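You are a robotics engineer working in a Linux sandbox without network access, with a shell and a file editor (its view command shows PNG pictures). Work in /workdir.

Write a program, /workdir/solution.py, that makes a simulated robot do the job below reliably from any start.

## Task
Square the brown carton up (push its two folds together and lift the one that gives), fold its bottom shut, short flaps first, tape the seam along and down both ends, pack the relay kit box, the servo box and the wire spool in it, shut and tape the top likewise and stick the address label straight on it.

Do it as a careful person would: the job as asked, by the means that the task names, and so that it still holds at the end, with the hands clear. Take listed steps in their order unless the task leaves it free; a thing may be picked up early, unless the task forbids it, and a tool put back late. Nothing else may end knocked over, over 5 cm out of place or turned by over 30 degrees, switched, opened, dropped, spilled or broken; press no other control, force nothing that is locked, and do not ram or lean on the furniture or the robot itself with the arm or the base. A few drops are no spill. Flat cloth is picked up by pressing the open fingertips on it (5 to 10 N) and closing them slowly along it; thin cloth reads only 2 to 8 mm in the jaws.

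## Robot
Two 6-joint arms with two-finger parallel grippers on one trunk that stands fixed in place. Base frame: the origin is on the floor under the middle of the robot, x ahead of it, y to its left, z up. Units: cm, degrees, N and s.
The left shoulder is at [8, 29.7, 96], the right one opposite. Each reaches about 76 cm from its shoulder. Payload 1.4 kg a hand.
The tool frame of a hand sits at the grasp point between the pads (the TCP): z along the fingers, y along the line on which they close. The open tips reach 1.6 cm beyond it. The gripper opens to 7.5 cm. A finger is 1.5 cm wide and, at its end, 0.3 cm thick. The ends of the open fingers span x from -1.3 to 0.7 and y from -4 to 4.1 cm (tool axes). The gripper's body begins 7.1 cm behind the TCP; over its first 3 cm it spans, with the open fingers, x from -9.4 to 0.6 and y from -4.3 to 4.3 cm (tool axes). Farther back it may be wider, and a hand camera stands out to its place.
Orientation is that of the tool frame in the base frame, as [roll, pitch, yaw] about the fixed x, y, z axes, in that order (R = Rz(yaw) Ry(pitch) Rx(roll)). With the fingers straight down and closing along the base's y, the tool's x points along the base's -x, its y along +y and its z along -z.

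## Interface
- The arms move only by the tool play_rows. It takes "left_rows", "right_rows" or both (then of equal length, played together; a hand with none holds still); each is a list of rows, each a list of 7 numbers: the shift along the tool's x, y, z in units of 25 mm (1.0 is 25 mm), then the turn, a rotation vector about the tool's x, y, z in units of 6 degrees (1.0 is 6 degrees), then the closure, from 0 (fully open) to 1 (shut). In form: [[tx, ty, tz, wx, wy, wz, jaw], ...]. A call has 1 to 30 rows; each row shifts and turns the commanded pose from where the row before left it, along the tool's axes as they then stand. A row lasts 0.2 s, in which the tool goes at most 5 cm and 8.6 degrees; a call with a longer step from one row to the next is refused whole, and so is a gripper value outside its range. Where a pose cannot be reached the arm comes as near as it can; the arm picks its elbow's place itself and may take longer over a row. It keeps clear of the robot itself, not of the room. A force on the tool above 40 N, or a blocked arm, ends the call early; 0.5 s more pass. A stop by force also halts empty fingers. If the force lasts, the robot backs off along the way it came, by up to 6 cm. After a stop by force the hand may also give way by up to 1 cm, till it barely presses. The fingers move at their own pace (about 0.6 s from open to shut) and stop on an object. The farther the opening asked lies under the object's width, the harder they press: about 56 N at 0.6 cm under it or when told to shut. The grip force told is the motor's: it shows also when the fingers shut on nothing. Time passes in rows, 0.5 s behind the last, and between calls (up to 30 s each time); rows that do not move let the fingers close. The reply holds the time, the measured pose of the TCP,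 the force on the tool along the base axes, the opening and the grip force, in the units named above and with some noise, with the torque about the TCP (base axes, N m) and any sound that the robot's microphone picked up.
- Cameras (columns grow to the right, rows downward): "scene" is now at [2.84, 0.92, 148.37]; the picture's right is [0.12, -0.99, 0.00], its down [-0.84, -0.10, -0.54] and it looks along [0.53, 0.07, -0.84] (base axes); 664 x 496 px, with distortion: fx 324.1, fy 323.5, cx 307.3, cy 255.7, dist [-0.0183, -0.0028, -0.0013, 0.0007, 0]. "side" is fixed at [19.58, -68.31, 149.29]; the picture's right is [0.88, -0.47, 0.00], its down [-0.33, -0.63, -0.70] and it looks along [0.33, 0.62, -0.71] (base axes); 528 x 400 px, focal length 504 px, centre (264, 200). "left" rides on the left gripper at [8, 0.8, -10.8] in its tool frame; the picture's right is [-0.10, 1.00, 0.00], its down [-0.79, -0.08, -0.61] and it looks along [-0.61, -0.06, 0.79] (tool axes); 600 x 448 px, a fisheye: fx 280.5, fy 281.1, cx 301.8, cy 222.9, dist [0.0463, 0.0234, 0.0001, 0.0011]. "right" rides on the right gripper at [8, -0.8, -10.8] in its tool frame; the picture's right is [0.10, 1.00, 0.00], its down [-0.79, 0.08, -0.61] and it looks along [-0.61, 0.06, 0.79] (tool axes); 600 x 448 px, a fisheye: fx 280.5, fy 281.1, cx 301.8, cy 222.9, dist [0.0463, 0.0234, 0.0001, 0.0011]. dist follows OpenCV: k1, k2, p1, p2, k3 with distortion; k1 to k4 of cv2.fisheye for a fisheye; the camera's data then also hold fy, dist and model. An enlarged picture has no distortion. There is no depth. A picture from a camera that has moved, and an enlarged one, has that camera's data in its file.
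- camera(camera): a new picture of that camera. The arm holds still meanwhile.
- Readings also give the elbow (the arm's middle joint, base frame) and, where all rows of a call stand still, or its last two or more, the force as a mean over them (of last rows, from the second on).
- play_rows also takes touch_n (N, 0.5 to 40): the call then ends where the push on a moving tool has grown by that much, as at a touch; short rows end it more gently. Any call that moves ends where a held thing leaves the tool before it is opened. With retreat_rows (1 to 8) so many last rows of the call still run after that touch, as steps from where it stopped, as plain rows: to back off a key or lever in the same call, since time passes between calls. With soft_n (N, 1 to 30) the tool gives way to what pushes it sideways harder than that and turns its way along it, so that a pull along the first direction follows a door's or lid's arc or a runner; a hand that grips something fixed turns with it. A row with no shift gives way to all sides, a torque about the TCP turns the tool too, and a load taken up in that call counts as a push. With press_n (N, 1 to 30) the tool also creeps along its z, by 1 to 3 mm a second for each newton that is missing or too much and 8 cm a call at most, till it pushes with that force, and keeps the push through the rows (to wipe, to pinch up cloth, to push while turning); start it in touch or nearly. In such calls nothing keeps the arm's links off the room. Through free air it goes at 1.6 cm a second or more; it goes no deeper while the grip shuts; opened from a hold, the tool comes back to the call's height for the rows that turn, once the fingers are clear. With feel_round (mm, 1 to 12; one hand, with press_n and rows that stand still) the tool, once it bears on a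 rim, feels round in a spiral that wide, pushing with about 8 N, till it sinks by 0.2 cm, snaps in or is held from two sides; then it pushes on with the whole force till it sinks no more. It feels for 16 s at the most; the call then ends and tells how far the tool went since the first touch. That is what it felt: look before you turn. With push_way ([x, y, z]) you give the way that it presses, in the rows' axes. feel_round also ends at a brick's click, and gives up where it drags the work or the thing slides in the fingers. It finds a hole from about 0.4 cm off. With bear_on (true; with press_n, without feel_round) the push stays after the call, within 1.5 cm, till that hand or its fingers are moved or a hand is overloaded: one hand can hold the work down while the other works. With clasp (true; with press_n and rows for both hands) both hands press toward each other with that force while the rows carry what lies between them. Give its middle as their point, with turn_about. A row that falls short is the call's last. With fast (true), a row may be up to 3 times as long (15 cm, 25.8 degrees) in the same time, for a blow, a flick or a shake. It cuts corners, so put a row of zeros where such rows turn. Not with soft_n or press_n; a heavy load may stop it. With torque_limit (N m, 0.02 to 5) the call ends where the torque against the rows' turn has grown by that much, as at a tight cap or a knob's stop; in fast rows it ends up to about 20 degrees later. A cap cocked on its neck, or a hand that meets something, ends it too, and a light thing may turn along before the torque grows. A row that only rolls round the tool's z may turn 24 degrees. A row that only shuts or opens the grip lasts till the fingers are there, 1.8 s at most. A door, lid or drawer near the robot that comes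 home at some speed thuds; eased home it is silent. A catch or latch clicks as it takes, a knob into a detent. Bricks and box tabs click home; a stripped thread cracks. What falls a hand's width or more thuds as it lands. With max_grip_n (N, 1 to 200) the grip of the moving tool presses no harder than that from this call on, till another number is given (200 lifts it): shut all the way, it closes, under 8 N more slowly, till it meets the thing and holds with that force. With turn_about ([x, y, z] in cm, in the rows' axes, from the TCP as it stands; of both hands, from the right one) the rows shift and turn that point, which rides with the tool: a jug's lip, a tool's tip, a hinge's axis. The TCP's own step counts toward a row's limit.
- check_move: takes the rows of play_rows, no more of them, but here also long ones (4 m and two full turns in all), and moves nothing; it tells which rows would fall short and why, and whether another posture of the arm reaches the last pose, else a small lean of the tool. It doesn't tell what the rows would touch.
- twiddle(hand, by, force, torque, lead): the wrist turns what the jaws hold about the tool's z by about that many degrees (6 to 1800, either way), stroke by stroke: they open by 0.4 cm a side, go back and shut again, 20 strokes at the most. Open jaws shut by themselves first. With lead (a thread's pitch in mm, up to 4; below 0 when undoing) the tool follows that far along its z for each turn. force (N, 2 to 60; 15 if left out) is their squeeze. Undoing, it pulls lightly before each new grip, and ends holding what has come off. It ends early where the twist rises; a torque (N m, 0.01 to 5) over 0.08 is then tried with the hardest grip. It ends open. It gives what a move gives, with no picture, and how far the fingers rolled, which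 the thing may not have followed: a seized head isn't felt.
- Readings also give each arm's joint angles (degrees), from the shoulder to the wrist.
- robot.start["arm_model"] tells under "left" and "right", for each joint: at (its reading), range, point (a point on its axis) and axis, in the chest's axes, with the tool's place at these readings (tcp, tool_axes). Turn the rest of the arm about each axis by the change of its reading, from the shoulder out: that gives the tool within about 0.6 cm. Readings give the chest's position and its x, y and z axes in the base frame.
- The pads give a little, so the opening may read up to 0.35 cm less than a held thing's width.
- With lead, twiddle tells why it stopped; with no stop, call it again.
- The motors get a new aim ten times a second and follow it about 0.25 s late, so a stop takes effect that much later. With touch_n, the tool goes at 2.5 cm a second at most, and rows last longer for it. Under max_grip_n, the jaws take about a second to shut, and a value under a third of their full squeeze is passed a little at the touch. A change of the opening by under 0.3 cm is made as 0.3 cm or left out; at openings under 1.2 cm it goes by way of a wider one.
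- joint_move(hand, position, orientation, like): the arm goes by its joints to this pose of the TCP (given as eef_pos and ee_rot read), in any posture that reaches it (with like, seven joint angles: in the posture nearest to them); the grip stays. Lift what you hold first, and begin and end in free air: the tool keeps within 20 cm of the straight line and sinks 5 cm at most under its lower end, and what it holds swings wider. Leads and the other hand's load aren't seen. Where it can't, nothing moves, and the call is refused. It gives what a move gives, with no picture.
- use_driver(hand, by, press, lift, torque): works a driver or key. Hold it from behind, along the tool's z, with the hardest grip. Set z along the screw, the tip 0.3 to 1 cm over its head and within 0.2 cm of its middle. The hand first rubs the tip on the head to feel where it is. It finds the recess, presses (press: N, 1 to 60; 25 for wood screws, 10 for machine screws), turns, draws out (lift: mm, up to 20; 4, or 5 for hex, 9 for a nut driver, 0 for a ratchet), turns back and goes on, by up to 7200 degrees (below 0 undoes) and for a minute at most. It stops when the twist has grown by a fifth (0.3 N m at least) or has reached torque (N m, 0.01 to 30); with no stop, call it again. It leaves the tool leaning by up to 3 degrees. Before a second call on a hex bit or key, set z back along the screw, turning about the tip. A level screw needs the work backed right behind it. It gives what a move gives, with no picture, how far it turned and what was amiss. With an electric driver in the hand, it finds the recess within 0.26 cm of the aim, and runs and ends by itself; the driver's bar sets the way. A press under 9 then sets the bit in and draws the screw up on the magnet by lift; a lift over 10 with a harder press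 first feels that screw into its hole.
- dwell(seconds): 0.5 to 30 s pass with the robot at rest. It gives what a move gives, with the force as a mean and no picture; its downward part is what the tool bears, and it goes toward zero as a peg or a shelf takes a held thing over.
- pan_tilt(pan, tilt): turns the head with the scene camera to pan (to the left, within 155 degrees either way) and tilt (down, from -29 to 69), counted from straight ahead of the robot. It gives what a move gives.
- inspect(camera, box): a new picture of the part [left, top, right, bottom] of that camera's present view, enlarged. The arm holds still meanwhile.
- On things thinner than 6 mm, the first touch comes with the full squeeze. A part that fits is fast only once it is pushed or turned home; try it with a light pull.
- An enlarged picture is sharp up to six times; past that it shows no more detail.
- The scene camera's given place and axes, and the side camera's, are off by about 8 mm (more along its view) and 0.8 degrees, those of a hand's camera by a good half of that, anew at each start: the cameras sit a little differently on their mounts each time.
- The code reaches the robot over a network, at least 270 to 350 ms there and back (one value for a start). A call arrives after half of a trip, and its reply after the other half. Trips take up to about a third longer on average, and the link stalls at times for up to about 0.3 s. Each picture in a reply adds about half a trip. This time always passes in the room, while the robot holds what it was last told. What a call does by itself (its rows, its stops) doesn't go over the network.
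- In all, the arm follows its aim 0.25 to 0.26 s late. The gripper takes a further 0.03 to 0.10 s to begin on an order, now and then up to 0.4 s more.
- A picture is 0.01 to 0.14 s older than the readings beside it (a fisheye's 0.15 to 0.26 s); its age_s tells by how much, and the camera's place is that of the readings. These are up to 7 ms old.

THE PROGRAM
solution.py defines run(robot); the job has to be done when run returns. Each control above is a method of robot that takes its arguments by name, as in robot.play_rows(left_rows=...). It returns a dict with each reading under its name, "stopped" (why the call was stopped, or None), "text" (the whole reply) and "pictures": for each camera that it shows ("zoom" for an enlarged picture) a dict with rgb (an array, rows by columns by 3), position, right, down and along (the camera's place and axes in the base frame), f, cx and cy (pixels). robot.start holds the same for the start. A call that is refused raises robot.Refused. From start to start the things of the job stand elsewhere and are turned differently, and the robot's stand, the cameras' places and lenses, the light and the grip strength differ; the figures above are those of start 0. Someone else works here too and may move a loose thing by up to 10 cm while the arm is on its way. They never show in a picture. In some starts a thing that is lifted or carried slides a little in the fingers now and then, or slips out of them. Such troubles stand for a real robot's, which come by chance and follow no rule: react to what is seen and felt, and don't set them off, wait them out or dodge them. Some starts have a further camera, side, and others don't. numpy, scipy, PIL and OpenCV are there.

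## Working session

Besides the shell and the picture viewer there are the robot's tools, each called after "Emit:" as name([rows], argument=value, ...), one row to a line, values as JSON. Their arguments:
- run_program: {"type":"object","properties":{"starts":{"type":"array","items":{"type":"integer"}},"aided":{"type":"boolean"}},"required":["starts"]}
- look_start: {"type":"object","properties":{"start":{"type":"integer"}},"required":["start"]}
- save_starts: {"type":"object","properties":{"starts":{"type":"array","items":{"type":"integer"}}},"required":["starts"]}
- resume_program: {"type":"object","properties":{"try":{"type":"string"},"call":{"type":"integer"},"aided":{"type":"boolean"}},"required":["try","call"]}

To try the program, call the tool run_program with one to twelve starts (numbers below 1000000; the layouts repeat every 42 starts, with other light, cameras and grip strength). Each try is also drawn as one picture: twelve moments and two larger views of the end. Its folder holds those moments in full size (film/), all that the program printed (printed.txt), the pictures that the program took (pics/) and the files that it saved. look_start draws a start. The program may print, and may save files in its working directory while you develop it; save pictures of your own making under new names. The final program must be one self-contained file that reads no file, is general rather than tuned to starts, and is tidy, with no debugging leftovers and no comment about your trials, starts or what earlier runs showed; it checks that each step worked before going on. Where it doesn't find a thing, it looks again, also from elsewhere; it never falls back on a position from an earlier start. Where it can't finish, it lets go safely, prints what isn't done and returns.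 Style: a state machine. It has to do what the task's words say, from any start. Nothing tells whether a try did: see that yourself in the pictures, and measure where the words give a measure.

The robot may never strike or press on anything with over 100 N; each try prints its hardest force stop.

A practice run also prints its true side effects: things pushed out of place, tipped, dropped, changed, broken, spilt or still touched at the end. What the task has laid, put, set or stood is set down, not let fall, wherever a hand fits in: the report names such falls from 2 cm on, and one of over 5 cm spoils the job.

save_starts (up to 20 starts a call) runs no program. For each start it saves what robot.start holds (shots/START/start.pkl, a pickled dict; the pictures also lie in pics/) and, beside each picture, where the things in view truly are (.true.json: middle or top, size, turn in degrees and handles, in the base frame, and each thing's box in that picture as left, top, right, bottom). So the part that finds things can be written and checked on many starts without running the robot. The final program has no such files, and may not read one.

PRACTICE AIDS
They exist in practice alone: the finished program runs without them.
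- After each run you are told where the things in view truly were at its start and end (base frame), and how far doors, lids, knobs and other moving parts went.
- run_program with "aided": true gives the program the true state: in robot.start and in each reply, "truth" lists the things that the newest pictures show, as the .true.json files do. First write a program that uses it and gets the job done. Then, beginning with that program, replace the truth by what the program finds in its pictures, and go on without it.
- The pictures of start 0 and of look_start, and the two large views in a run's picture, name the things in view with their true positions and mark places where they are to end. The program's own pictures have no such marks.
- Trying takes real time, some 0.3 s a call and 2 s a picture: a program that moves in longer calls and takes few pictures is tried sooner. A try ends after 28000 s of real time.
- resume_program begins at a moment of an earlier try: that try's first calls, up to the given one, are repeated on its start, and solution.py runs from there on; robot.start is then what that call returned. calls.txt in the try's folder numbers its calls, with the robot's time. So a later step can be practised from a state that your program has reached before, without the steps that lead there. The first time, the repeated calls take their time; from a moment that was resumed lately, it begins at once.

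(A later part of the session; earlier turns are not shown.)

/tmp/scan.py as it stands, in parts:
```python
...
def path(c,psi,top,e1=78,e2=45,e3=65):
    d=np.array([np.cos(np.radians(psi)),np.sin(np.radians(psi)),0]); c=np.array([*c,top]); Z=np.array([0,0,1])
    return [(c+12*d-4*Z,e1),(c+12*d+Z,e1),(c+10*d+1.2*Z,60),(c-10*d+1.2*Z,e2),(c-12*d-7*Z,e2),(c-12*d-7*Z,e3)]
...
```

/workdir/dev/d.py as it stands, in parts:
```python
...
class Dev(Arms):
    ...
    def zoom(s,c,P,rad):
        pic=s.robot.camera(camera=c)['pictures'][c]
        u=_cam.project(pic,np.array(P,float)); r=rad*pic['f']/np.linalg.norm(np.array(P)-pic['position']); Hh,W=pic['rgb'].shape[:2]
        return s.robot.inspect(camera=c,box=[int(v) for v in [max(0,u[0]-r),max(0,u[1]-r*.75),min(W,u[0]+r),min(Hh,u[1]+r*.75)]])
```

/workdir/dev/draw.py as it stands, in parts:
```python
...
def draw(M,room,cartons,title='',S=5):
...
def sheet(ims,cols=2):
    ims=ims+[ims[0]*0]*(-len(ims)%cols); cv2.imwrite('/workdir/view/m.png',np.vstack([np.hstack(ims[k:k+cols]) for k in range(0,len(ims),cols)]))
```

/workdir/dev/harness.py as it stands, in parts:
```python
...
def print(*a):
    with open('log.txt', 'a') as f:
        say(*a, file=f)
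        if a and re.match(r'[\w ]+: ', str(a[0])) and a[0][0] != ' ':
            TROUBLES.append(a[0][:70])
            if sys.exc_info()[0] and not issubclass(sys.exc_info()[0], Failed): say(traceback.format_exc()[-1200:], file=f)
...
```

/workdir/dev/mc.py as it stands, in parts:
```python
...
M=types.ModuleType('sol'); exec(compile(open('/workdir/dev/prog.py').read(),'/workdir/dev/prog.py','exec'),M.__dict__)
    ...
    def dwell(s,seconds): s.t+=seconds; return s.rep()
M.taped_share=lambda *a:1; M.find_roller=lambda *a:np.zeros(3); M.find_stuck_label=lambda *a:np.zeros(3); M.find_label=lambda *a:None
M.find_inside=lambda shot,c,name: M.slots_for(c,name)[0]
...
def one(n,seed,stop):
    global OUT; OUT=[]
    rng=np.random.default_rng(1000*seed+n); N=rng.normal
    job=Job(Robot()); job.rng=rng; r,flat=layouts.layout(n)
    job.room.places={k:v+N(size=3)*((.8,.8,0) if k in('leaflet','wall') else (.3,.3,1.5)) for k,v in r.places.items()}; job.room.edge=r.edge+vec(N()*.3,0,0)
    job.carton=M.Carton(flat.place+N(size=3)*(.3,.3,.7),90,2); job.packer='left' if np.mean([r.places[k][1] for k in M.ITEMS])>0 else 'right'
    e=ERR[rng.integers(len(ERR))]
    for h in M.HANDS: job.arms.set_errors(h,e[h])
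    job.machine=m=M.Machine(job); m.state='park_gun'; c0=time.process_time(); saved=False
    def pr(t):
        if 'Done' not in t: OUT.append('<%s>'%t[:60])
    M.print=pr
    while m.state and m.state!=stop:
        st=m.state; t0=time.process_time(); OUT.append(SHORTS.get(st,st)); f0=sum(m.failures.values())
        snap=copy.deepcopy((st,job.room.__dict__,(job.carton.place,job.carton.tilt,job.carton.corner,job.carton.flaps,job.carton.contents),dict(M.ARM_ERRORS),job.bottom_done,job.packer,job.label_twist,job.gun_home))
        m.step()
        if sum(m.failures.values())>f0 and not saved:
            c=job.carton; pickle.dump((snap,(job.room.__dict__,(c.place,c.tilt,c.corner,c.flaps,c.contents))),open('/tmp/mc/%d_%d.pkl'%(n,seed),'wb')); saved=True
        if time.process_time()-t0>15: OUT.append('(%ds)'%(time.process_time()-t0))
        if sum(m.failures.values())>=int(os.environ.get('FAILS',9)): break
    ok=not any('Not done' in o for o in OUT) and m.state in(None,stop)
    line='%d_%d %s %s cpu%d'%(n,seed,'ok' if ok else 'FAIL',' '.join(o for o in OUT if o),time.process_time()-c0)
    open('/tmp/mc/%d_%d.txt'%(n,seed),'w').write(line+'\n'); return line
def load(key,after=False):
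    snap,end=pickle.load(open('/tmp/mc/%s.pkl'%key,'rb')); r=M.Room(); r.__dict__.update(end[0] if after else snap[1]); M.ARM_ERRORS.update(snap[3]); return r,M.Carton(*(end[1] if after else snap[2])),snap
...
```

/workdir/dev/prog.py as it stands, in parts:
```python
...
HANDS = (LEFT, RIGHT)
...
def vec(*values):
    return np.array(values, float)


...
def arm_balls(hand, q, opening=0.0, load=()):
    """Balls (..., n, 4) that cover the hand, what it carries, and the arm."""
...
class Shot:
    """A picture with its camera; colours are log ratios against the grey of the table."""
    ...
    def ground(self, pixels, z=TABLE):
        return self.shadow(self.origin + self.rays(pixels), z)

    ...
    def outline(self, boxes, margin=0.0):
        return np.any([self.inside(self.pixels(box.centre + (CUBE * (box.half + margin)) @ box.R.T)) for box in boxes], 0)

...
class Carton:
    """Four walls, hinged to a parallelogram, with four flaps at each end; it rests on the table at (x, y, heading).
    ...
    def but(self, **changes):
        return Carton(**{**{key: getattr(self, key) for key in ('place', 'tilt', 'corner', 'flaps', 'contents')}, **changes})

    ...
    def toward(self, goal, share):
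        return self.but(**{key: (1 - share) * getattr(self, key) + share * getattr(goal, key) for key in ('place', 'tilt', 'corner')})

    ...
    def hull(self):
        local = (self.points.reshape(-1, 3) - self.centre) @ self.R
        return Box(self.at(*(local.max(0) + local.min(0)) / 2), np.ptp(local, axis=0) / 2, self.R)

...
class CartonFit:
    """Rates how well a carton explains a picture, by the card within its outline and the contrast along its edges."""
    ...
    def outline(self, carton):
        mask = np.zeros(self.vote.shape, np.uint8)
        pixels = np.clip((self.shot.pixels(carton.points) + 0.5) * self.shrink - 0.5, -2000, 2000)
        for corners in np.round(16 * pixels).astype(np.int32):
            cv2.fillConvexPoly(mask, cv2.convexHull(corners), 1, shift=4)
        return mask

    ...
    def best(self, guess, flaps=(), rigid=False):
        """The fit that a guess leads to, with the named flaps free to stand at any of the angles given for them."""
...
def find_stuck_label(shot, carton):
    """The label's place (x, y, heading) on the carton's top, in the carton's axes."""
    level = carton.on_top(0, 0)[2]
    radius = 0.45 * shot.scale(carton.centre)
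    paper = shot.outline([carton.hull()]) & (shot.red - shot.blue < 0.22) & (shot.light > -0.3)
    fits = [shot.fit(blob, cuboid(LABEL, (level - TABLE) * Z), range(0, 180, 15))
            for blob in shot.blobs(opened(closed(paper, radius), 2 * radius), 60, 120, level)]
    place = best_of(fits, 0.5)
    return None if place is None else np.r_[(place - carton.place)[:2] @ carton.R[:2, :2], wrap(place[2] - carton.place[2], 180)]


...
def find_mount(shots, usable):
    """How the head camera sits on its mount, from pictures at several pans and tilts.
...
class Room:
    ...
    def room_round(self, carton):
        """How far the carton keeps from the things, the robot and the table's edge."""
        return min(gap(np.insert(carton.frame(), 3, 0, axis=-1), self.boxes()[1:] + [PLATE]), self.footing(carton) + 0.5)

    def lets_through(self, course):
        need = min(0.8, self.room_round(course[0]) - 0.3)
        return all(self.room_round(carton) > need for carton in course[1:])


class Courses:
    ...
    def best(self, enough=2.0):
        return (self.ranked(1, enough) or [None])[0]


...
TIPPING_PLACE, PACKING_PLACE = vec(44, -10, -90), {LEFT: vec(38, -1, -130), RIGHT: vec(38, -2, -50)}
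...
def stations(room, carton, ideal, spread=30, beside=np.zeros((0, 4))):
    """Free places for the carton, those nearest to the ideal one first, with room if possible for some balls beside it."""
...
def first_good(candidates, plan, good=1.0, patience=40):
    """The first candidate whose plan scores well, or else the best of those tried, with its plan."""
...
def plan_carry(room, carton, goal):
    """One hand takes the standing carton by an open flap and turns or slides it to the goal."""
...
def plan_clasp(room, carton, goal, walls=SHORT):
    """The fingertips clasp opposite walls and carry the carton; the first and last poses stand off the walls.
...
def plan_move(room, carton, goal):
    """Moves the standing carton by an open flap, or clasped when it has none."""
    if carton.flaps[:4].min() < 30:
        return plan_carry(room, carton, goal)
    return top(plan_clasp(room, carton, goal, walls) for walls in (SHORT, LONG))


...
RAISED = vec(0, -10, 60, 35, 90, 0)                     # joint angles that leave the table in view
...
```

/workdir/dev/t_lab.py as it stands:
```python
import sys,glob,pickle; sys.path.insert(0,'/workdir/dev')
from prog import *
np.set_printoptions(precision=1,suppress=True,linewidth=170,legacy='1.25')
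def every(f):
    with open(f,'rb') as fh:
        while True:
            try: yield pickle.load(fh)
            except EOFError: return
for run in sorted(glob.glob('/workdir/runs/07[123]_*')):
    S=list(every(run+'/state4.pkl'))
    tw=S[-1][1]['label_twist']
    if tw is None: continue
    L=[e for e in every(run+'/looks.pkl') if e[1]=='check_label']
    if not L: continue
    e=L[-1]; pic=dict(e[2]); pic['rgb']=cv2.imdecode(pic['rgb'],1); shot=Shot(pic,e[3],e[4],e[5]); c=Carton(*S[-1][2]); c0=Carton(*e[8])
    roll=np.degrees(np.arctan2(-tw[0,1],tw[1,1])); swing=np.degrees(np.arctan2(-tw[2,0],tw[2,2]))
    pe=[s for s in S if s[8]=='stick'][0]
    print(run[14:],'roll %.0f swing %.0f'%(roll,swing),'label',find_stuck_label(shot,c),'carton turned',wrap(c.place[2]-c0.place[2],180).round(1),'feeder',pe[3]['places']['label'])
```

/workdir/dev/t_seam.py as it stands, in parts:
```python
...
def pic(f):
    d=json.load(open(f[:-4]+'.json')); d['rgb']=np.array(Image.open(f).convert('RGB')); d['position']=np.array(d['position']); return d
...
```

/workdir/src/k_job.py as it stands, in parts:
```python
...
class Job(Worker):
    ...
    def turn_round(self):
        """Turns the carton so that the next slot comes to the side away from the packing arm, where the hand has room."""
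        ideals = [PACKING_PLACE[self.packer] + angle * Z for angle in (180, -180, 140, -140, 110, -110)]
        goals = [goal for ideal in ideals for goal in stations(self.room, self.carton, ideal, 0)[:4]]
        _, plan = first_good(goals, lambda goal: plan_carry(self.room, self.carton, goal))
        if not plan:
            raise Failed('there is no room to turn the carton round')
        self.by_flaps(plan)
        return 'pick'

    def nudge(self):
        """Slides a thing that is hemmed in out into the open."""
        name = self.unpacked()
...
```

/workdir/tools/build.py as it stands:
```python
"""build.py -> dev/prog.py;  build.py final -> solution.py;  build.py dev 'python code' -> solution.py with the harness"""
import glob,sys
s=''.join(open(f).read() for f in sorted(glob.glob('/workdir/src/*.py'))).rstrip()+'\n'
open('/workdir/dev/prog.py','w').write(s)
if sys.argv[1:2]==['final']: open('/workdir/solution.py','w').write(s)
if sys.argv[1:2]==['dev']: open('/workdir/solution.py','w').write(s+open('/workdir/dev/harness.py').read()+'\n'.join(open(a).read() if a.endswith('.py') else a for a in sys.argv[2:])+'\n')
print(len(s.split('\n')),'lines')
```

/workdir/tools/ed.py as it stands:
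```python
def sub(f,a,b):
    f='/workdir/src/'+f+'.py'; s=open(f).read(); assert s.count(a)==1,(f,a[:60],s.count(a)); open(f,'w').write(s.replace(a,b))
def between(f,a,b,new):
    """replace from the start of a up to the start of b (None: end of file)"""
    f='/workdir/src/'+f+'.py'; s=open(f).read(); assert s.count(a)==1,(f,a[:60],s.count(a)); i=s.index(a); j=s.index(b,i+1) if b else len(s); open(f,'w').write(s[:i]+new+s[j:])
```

View /workdir/view/m.png

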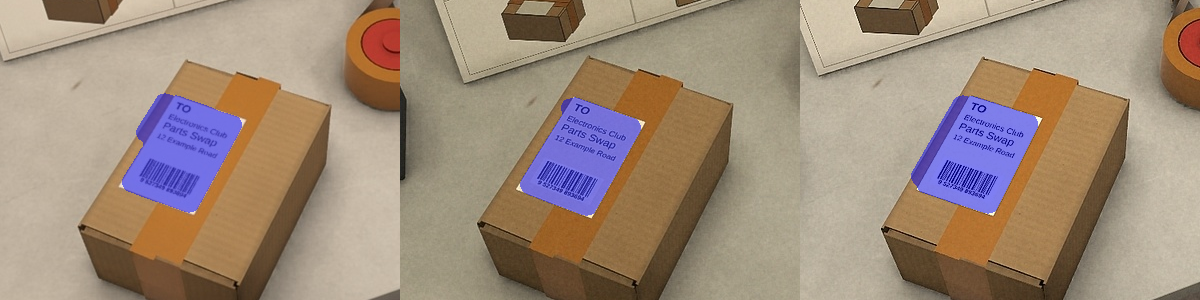

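```bash
cd /workdir; export PYTHONPATH=tools:$PYTHONPATH; python3 - <<'E'
from ed import *
sub('e_fit',"paper = shot.outline([carton.hull()]) &","paper = shot.outline([carton.hull()], -0.5) &")
E
python3 tools/build.py; python3 dev/t_lab.py | cut -c1-70; cat > dev/t_117.py <<'E'
exec(open('/workdir/dev/t_seam.py').read().split('ims=[]')[0])
balls=np.vstack([arm_balls(h,RAISED,7.5) for h in HANDS])+vec(0,0,0,.8)
for n in (113,114,117):
    R='/workdir/runs/075_start%d/pics/'%n
    S=[Shot(pic(f),arms=balls) for f in sorted(glob.glob(R+'*scene.png'))[1:5]]; mount=find_mount(S,S[0].free); grey=S[-1].grey
    shot=Shot(pic(sorted(glob.glob(R+'*zoom.png'))[-1]),mount,grey,balls); cen=shot.ground(vec(332,248),79)
    c=CartonFit(shot,np.r_[cen,79]).best(Carton(vec(*cen,-45),0,90,[90]*8)); print(n,c.place,c.corner,find_stuck_label(shot,c))
E
python3 dev/t_117.py
```

```text
2622 lines
071_start19 roll -90 swing -0 label [-0.1  2.5  0.6] carton turned 0.0
071_start7 roll -90 swing -0 label [-0.5  3.4 -1.3] carton turned 0.9 
072_start16 roll 90 swing -0 label [-0.4  3.   0.4] carton turned 0.0 
072_start17 roll -90 swing -0 label [ 0.  -2.4 -0.4] carton turned 0.3
072_start30 roll -90 swing -0 label [-0.3  2.5  0.3] carton turned -0.
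072_start32 roll 90 swing -0 label [ 0.   3.1 -0.1] carton turned 0.6 
072_start33 roll -90 swing -0 label [-0.6  2.6  1.2] carton turned -0.
072_start35 roll 90 swing -0 label [-0.3  2.2 -0.3] carton turned 0.0 
072_start37 roll 90 swing -0 label [-0.6 -2.2  0.8] carton turned -5.7
072_start40 roll 90 swing 50 label [-0.2 -2.7  0.7] carton turned -3.0
073_start0 roll -90 swing -0 label [-0.2 -2.4 -0.8] carton turned 0.0 
073_start1 roll 90 swing -0 label [-0.   2.7 -1. ] carton turned 0.6 f
073_start2 roll 90 swing -0 label [-0.4 -2.3  0.3] carton turned -0.6 
073_start21 roll -90 swing -0 label [-0.4  3.1  0.2] carton turned 0.0
073_start23 roll -90 swing -0 label [-0.7 -2.4  0.2] carton turned 0.0
073_start25 roll -90 swing -0 label [-0.1  2.7  0.5] carton turned 0.0
073_start3 roll 90 swing -0 label [-0.4  2.5  0.2] carton turned 0.0 f
073_start34 roll 90 swing -0 label [-0.2  3.2  1. ] carton turned 0.0 
073_start36 roll 90 swing -0 label [ 0.  -2.6  1.1] carton turned -0.6
073_start39 roll 90 swing -0 label [-0.6  2.5 -0.3] carton turned 0.0 
073_start41 roll 90 swing -0 label [-0.3  2.  -0.8] carton turned 0.0 
113 [ 43.5 -12.5 -43.5] 91.25999999999999 [-0.4  3.   2.1]
114 [ 44.  -12.  -47.4] 91.26 [ 0.   2.7 -0.1]
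117 [ 45.2 -12.9 -42.9] 89.58000000000001 [-0.5  2.7  1.4]
```

```bash
cd /workdir; sed -i 's/^M.taped_share=lambda \*a:1;/M.find_seam=lambda s,c,*a:c; M.taped_share=lambda *a:1;/' dev/mc.py; cat /tmp/mc/26_*.txt /tmp/mc/24_*.txt | cut -c1-330; time NP=2 FAILS=3 timeout 500 python3 dev/mc.py never 1,2,3 26 34 | cut -c1-330
```

```text
26_0 ok sq sq up cpu12
26_1 FAIL sq sq up S L L L t T <turn_over: there is no room to work on the carton> (27s) T up p p r <turn_round: there is no room to turn the carton round> cpu55
24_0 ok sq up cpu2
24_1 ok sq up S L L L t T (28s) up p nudge p shift p p r p p r p p S L L L t <return_gun: there is no room to move the gun> P cpu56
26_1 FAIL sq sq up S L L L t T <turn_over: there is no room to work on the carton> (40s) T up p p r <turn_round: there is no room to turn the carton round> p r <turn_round: there is no room to turn the carton round> cpu84
34_1 ok sq sq up S L L L t T (44s) up p shift p p r p p r p p S L L L t P cpu92
34_2 ok sq (15s) sq up (15s) S L L L t T up p shift p p r p p r p p S L L L t P cpu78
26_2 ok sq sq sq up S L L L t T (44s) up p p r p p r p p S L L L t P cpu109
34_3 ok sq sq up S L L L t T up p shift p p r p p r p p S L L L t P cpu47
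26_3 ok sq (15s) sq up S L L L t T (43s) up p p r p p r p p S L L L t P cpu99
real	4m53.286s
user	8m26.376s
sys	0m7.151s
```

```bash
cd /workdir; cat dev/draw.py | head -30; cat > dev/t_26.py <<'E'
import sys; sys.path.insert(0,'/workdir/dev')
import mc; from mc import *
np.set_printoptions(precision=1,suppress=True,linewidth=170,legacy='1.25')
r,c,snap=load('26_1'); print(snap[0],c.place,r.places,r.edge)
r2,c2,_=load('26_1',True); print(c2.place)
for g in M.stations(r,c,M.TIPPING_PLACE)[:14]:
    p=abs(g.place[2]+90)<25 and M.plan_clasp(r,g,g.but(tilt=-90)); m=M.plan_move(r,c,g); m2=M.plan_move(r,c2,g)
    print(g.place,p and round(p.score,2),m and round(m.score,2),m2 and round(m2.score,2),round(r.room_round(g),1),round(r.room_round(g.but(tilt=-90)),1))
E
python3 dev/t_26.py
```

```text
import cv2,numpy as np
def draw(M,room,cartons,title='',S=5):
    im=np.full((90*S,150*S,3),255,np.uint8); px=lambda p:(int((70-p[1])*S),int((85-p[0])*S))
    e=room.edge; d=M.rz(e[2])[:2,1]; cv2.line(im,px(e[:2]+99*d),px(e[:2]-99*d),(0,160,0),1)
    for b,col in [(b,(0,0,0)) for n in room.places for b in room.solids(n)[:1 if n=='leaflet' else 9]]+[(M.PLATE,(120,120,120))]:
        P=np.array([px(b.centre+b.R@(b.half*[x,y,0])) for x,y in((1,1),(1,-1),(-1,-1),(-1,1))]); cv2.polylines(im,[P],True,col,1)
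    for y in(30,-30): cv2.circle(im,px((6,y)),5,(0,0,0),-1)
    for x in range(0,81,20):
        for y in range(-60,61,20): cv2.circle(im,px((x,y)),1,(200,0,0),-1)
    for c,col in zip(cartons,[(0,0,255),(255,0,0),(0,160,255),(200,0,200)]):
        for k in range(12): cv2.polylines(im,[cv2.convexHull(np.array([px(p) for p in c.points[k]]))],True,col,1)
    cv2.putText(im,title,(5,20),0,.6,(0,0,0),1); return im
def sheet(ims,cols=2):
    ims=ims+[ims[0]*0]*(-len(ims)%cols); cv2.imwrite('/workdir/view/m.png',np.vstack([np.hstack(ims[k:k+cols]) for k in range(0,len(ims),cols)]))
turn_over [ 46.7 -18.4 -29.2] {'label': array([65. , 14.3, 15.9]), 'relay kit box': array([ 46.7,  16.1, 165.6]), 'servo box': array([34.3,  1.2, 88.9]), 'wire spool': array([37.5,  9.4, 53.4]), 'wall': array([30.4, 43.8,  0.8]), 'leaflet': array([ 70.1, -23.1,   0.8]), 'gun': array([ 47. , -60.5,  27.1])} [30.7  0.4  0.8]
[ 49.7 -11.5 -91.1]
[ 50. -12. -90.] 1.18 None 1.88 5.8 0.9
[ 50.  -9. -89.] None None 1.88 5.5 0.6
[ 50. -15. -92.] 1.55 None 1.88 6.6 2.5
[ 47. -18. -94.] 1.55 None 1.88 6.2 4.5
[ 53.  -9. -88.] 1.12 None 1.88 7.2 3.5
[ 53. -12. -90.] 0.86 None 1.88 8.0 3.9
[ 47. -12. -91.] None None 1.88 2.9 -0.7
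[ 47. -15. -92.] 1.78 None 1.88 4.0 1.9
[  47.  -12. -101.] None None 1.88 4.6 0.0
[ 50. -18. -93.] 1.41 None 1.88 8.0 5.0
[ 50.  -9. -99.] 0.99 None 1.88 6.8 2.1
[ 47.  -9. -89.] None None 1.88 2.5 -0.7
[ 44. -18. -95.] 1.5 None 1.88 4.9 4.1Traceback (most recent call last):
  File "/workdir/dev/t_26.py", line 8, in <module>
    print(g.place,p and round(p.score,2),m and round(m.score,2),m2 and round(m2.score,2),round(r.room_round(g),1),round(r.room_round(g.but(tilt=-90)),1))
                                                                                         ~~~~~^^^^^^^^^^^^^^^^^^^
TypeError: type numpy.ndarray doesn't define __round__ method
```

```bash
cd /workdir; sed -i 's/if sum(m.failures.values())>f0 and not saved:/if sum(m.failures.values())>f0:/' dev/mc.py; NP=1 FAILS=2 python3 dev/mc.py never 1 26 | cut -c1-200; cat > dev/t_26.py <<'E'
import sys; sys.path.insert(0,'/workdir/dev')
import mc; from mc import *; from draw import *
np.set_printoptions(precision=1,suppress=True,linewidth=170,legacy='1.25')
r,c,snap=load('26_1'); print(snap[0],c.place,c.flaps,r.places,snap[5])
ideals = [M.PACKING_PLACE[snap[5]] + angle * M.Z for angle in (180, -180, 140, -140, 110, -110)]
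for ideal in ideals:
  for g in M.stations(r,c,ideal,0)[:4]:
    course=[c.toward(g,s) for s in np.linspace(0,1,7)]; p=M.plan_carry(r,c,g)
    print(g.place,np.array([r.room_round(k) for k in course]),p and p.score)
sheet([draw(M,r,[c,g])],1)
E
python3 dev/t_26.py
```

```text
26_1 FAIL sq sq up S L L L t T <turn_over: there is no room to work on the carton> (43s) T up p p r <turn_round: there is no room to turn the carton round> cpu84
turn_round [  40.8   -8.9 -137.9] [ 0.  0.  0.  0. 90. 90. 90. 90.] {'label': array([65. , 14.3, 15.9]), 'servo box': array([34.2,  1.6, 86.7]), 'wire spool': array([37.5,  9.4, 53.4]), 'wall': array([30.4, 43.8,  0.8]), 'leaflet': array([ 70.1, -23.1,   0.8]), 'gun': array([ 47. , -60.5,  27.1])} left
[ 44. -12.  43.] [ 1.6 -0.3 -0.5  0.6 -0.5  2.7  5.3] None
[50. -6. 47.] [ 1.6  0.6 -0.5 -0.1  0.9  0.4  5.3] None
[44. -9. 45.] [ 1.6 -0.3 -0.5 -0.3 -0.5  1.7  2.9] None
[47. -9. 45.] [ 1.6  0.1 -0.5  0.2 -0.3  1.9  5.2] None
[  44.  -12. -317.] [ 1.6  0.6 -0.5  0.6  0.   2.   5.3] None
[  50.   -6. -313.] [ 1.6  0.8 -0.5 -0.1  0.2  4.6  5.3] None
[  44.   -9. -315.] [ 1.6  0.5 -0.5 -0.3 -0.5  1.5  2.9] None
[  47.   -9. -315.] [ 1.6  0.6 -0.5  0.2 -0.5  3.7  5.2] None
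[ 44. -15.   1.] [ 1.6  0.9 -0.5  1.3  2.1  1.3  3. ] None
[ 47. -15.   2.] [ 1.6  1.3 -0.5  1.8  3.4  2.8  6. ] None
[ 44. -12.   3.] [ 1.6  0.8 -0.5 -0.1  0.6 -0.3  3. ] None
[53. -6.  8.] [ 1.6  1.   0.5 -0.4  2.4  4.7  4.9] None
[  50.   -9. -274.] [ 1.6  1.2 -0.3  0.6  1.9  1.5  6.5] None
[  50.   -6. -273.] [ 1.6  0.7 -0.5  0.4  0.6  1.2  4.4] None
[  50.  -12. -276.] [1.6 1.6 0.  1.7 3.3 2.5 7. ] None
[  47.   -6. -273.] [ 1.6  0.7 -0.5 -0.5 -0.3 -0.5  2.5] None
[ 50. -12. -26.] [ 1.6  1.4  1.2 -0.1  2.4  4.9  6.2] None
[ 50.  -9. -24.] [ 1.6  1.   1.1 -0.3  1.2  3.2  4.9] None
[ 50.  -6. -23.] [ 1.6  0.9  1.  -0.3 -0.5  1.6  3.7] None
[ 47. -12. -26.] [ 1.6  1.1  0.2 -0.5  1.8  3.1  3.4] None
[  44.  -15. -249.] [1.6 1.2 0.9 0.5 1.4 3.3 4.5] None
[  53.   -3. -241.] [ 1.6  0.8 -0.3  0.4  2.   1.7  4.6] None
[  47.  -15. -248.] [1.6 1.7 1.9 0.5 2.5 5.  5.7] None
[  53.   -6. -242.] [1.6 1.2 0.2 0.8 3.1 3.2 4.9] None
```

View /workdir/view/m.png

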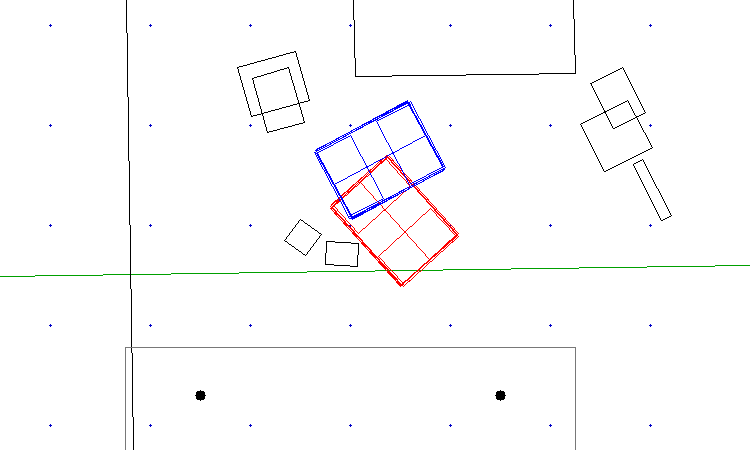

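```bash
cd /workdir; export PYTHONPATH=tools:$PYTHONPATH; python3 - <<'E'
from ed import *
sub('k_job','''        """Turns the carton so that the next slot comes to the side away from the packing arm, where the hand has room."""
        ideals = [PACKING_PLACE[self.packer] + angle * Z for angle in (180, -180, 140, -140, 110, -110)]
        goals = [goal for ideal in ideals for goal in stations(self.room, self.carton, ideal, 0)[:4]]
        _, plan = first_good(goals, lambda goal: plan_carry(self.room, self.carton, goal))
        if not plan:
''','''        """Turns the carton so that the next slot comes to the side away from the packing arm, where the hand has room.

        A carton that is hemmed in is first moved out into the open."""
        room, carton = self.room, self.carton
        ideals = [PACKING_PLACE[self.packer] + angle * Z for angle in (180, -180, 140, -140, 110, -110)]
        goals = [goal for ideal in ideals for goal in stations(room, carton, ideal, 0)[:4]]
        carry = partial(plan_carry, room, carton)
        plan = (first_good(goals, carry)[1] or first_good([carton.but(place=np.r_[carton.place[:2], ideal[2]]) for ideal in ideals], carry)[1]
                or first_good(sorted(stations(room, carton, carton.place, 0)[:40], key=room.room_to_turn, reverse=True), carry)[1])
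        if not plan:
''')
sub('g_room','''    def lets_through(self, course):''','''    def room_to_turn(self, carton):
        return min(self.room_round(carton.but(place=carton.place + angle * Z)) for angle in range(0, 180, 20))

    def lets_through(self, course):''')
E
python3 tools/build.py; time NP=2 FAILS=3 timeout 550 python3 dev/mc.py never 1 26 35 36 37 | cut -c1-250
```

```text
2630 lines
35_1 ok sq (27s) sq up S L L L t T (18s) up p p r p p r p p S L L L t P cpu82
26_1 ok sq sq up S L L L t T <turn_over: there is no room to work on the carton> (41s) T up p p r p r p p r p p S L L L t P cpu112
36_1 ok sq up S L L L t T (47s) up p p r p p r p p S L L L t P cpu86
37_1 ok sq sq up S L L L t T (31s) up p (16s) p r p p r p p S L L L t P cpu89
real	3m36.378s
user	6m6.011s
sys	0m5.683s
```

```bash
cd /workdir; python3 tools/build.py final; python3 -m pyflakes solution.py 2>&1 | head; wc -l solution.py; cp solution.py dev/solution_076.py
```

```text
2630 lines
python3.13: No module named pyflakes
2629 solution.py
```

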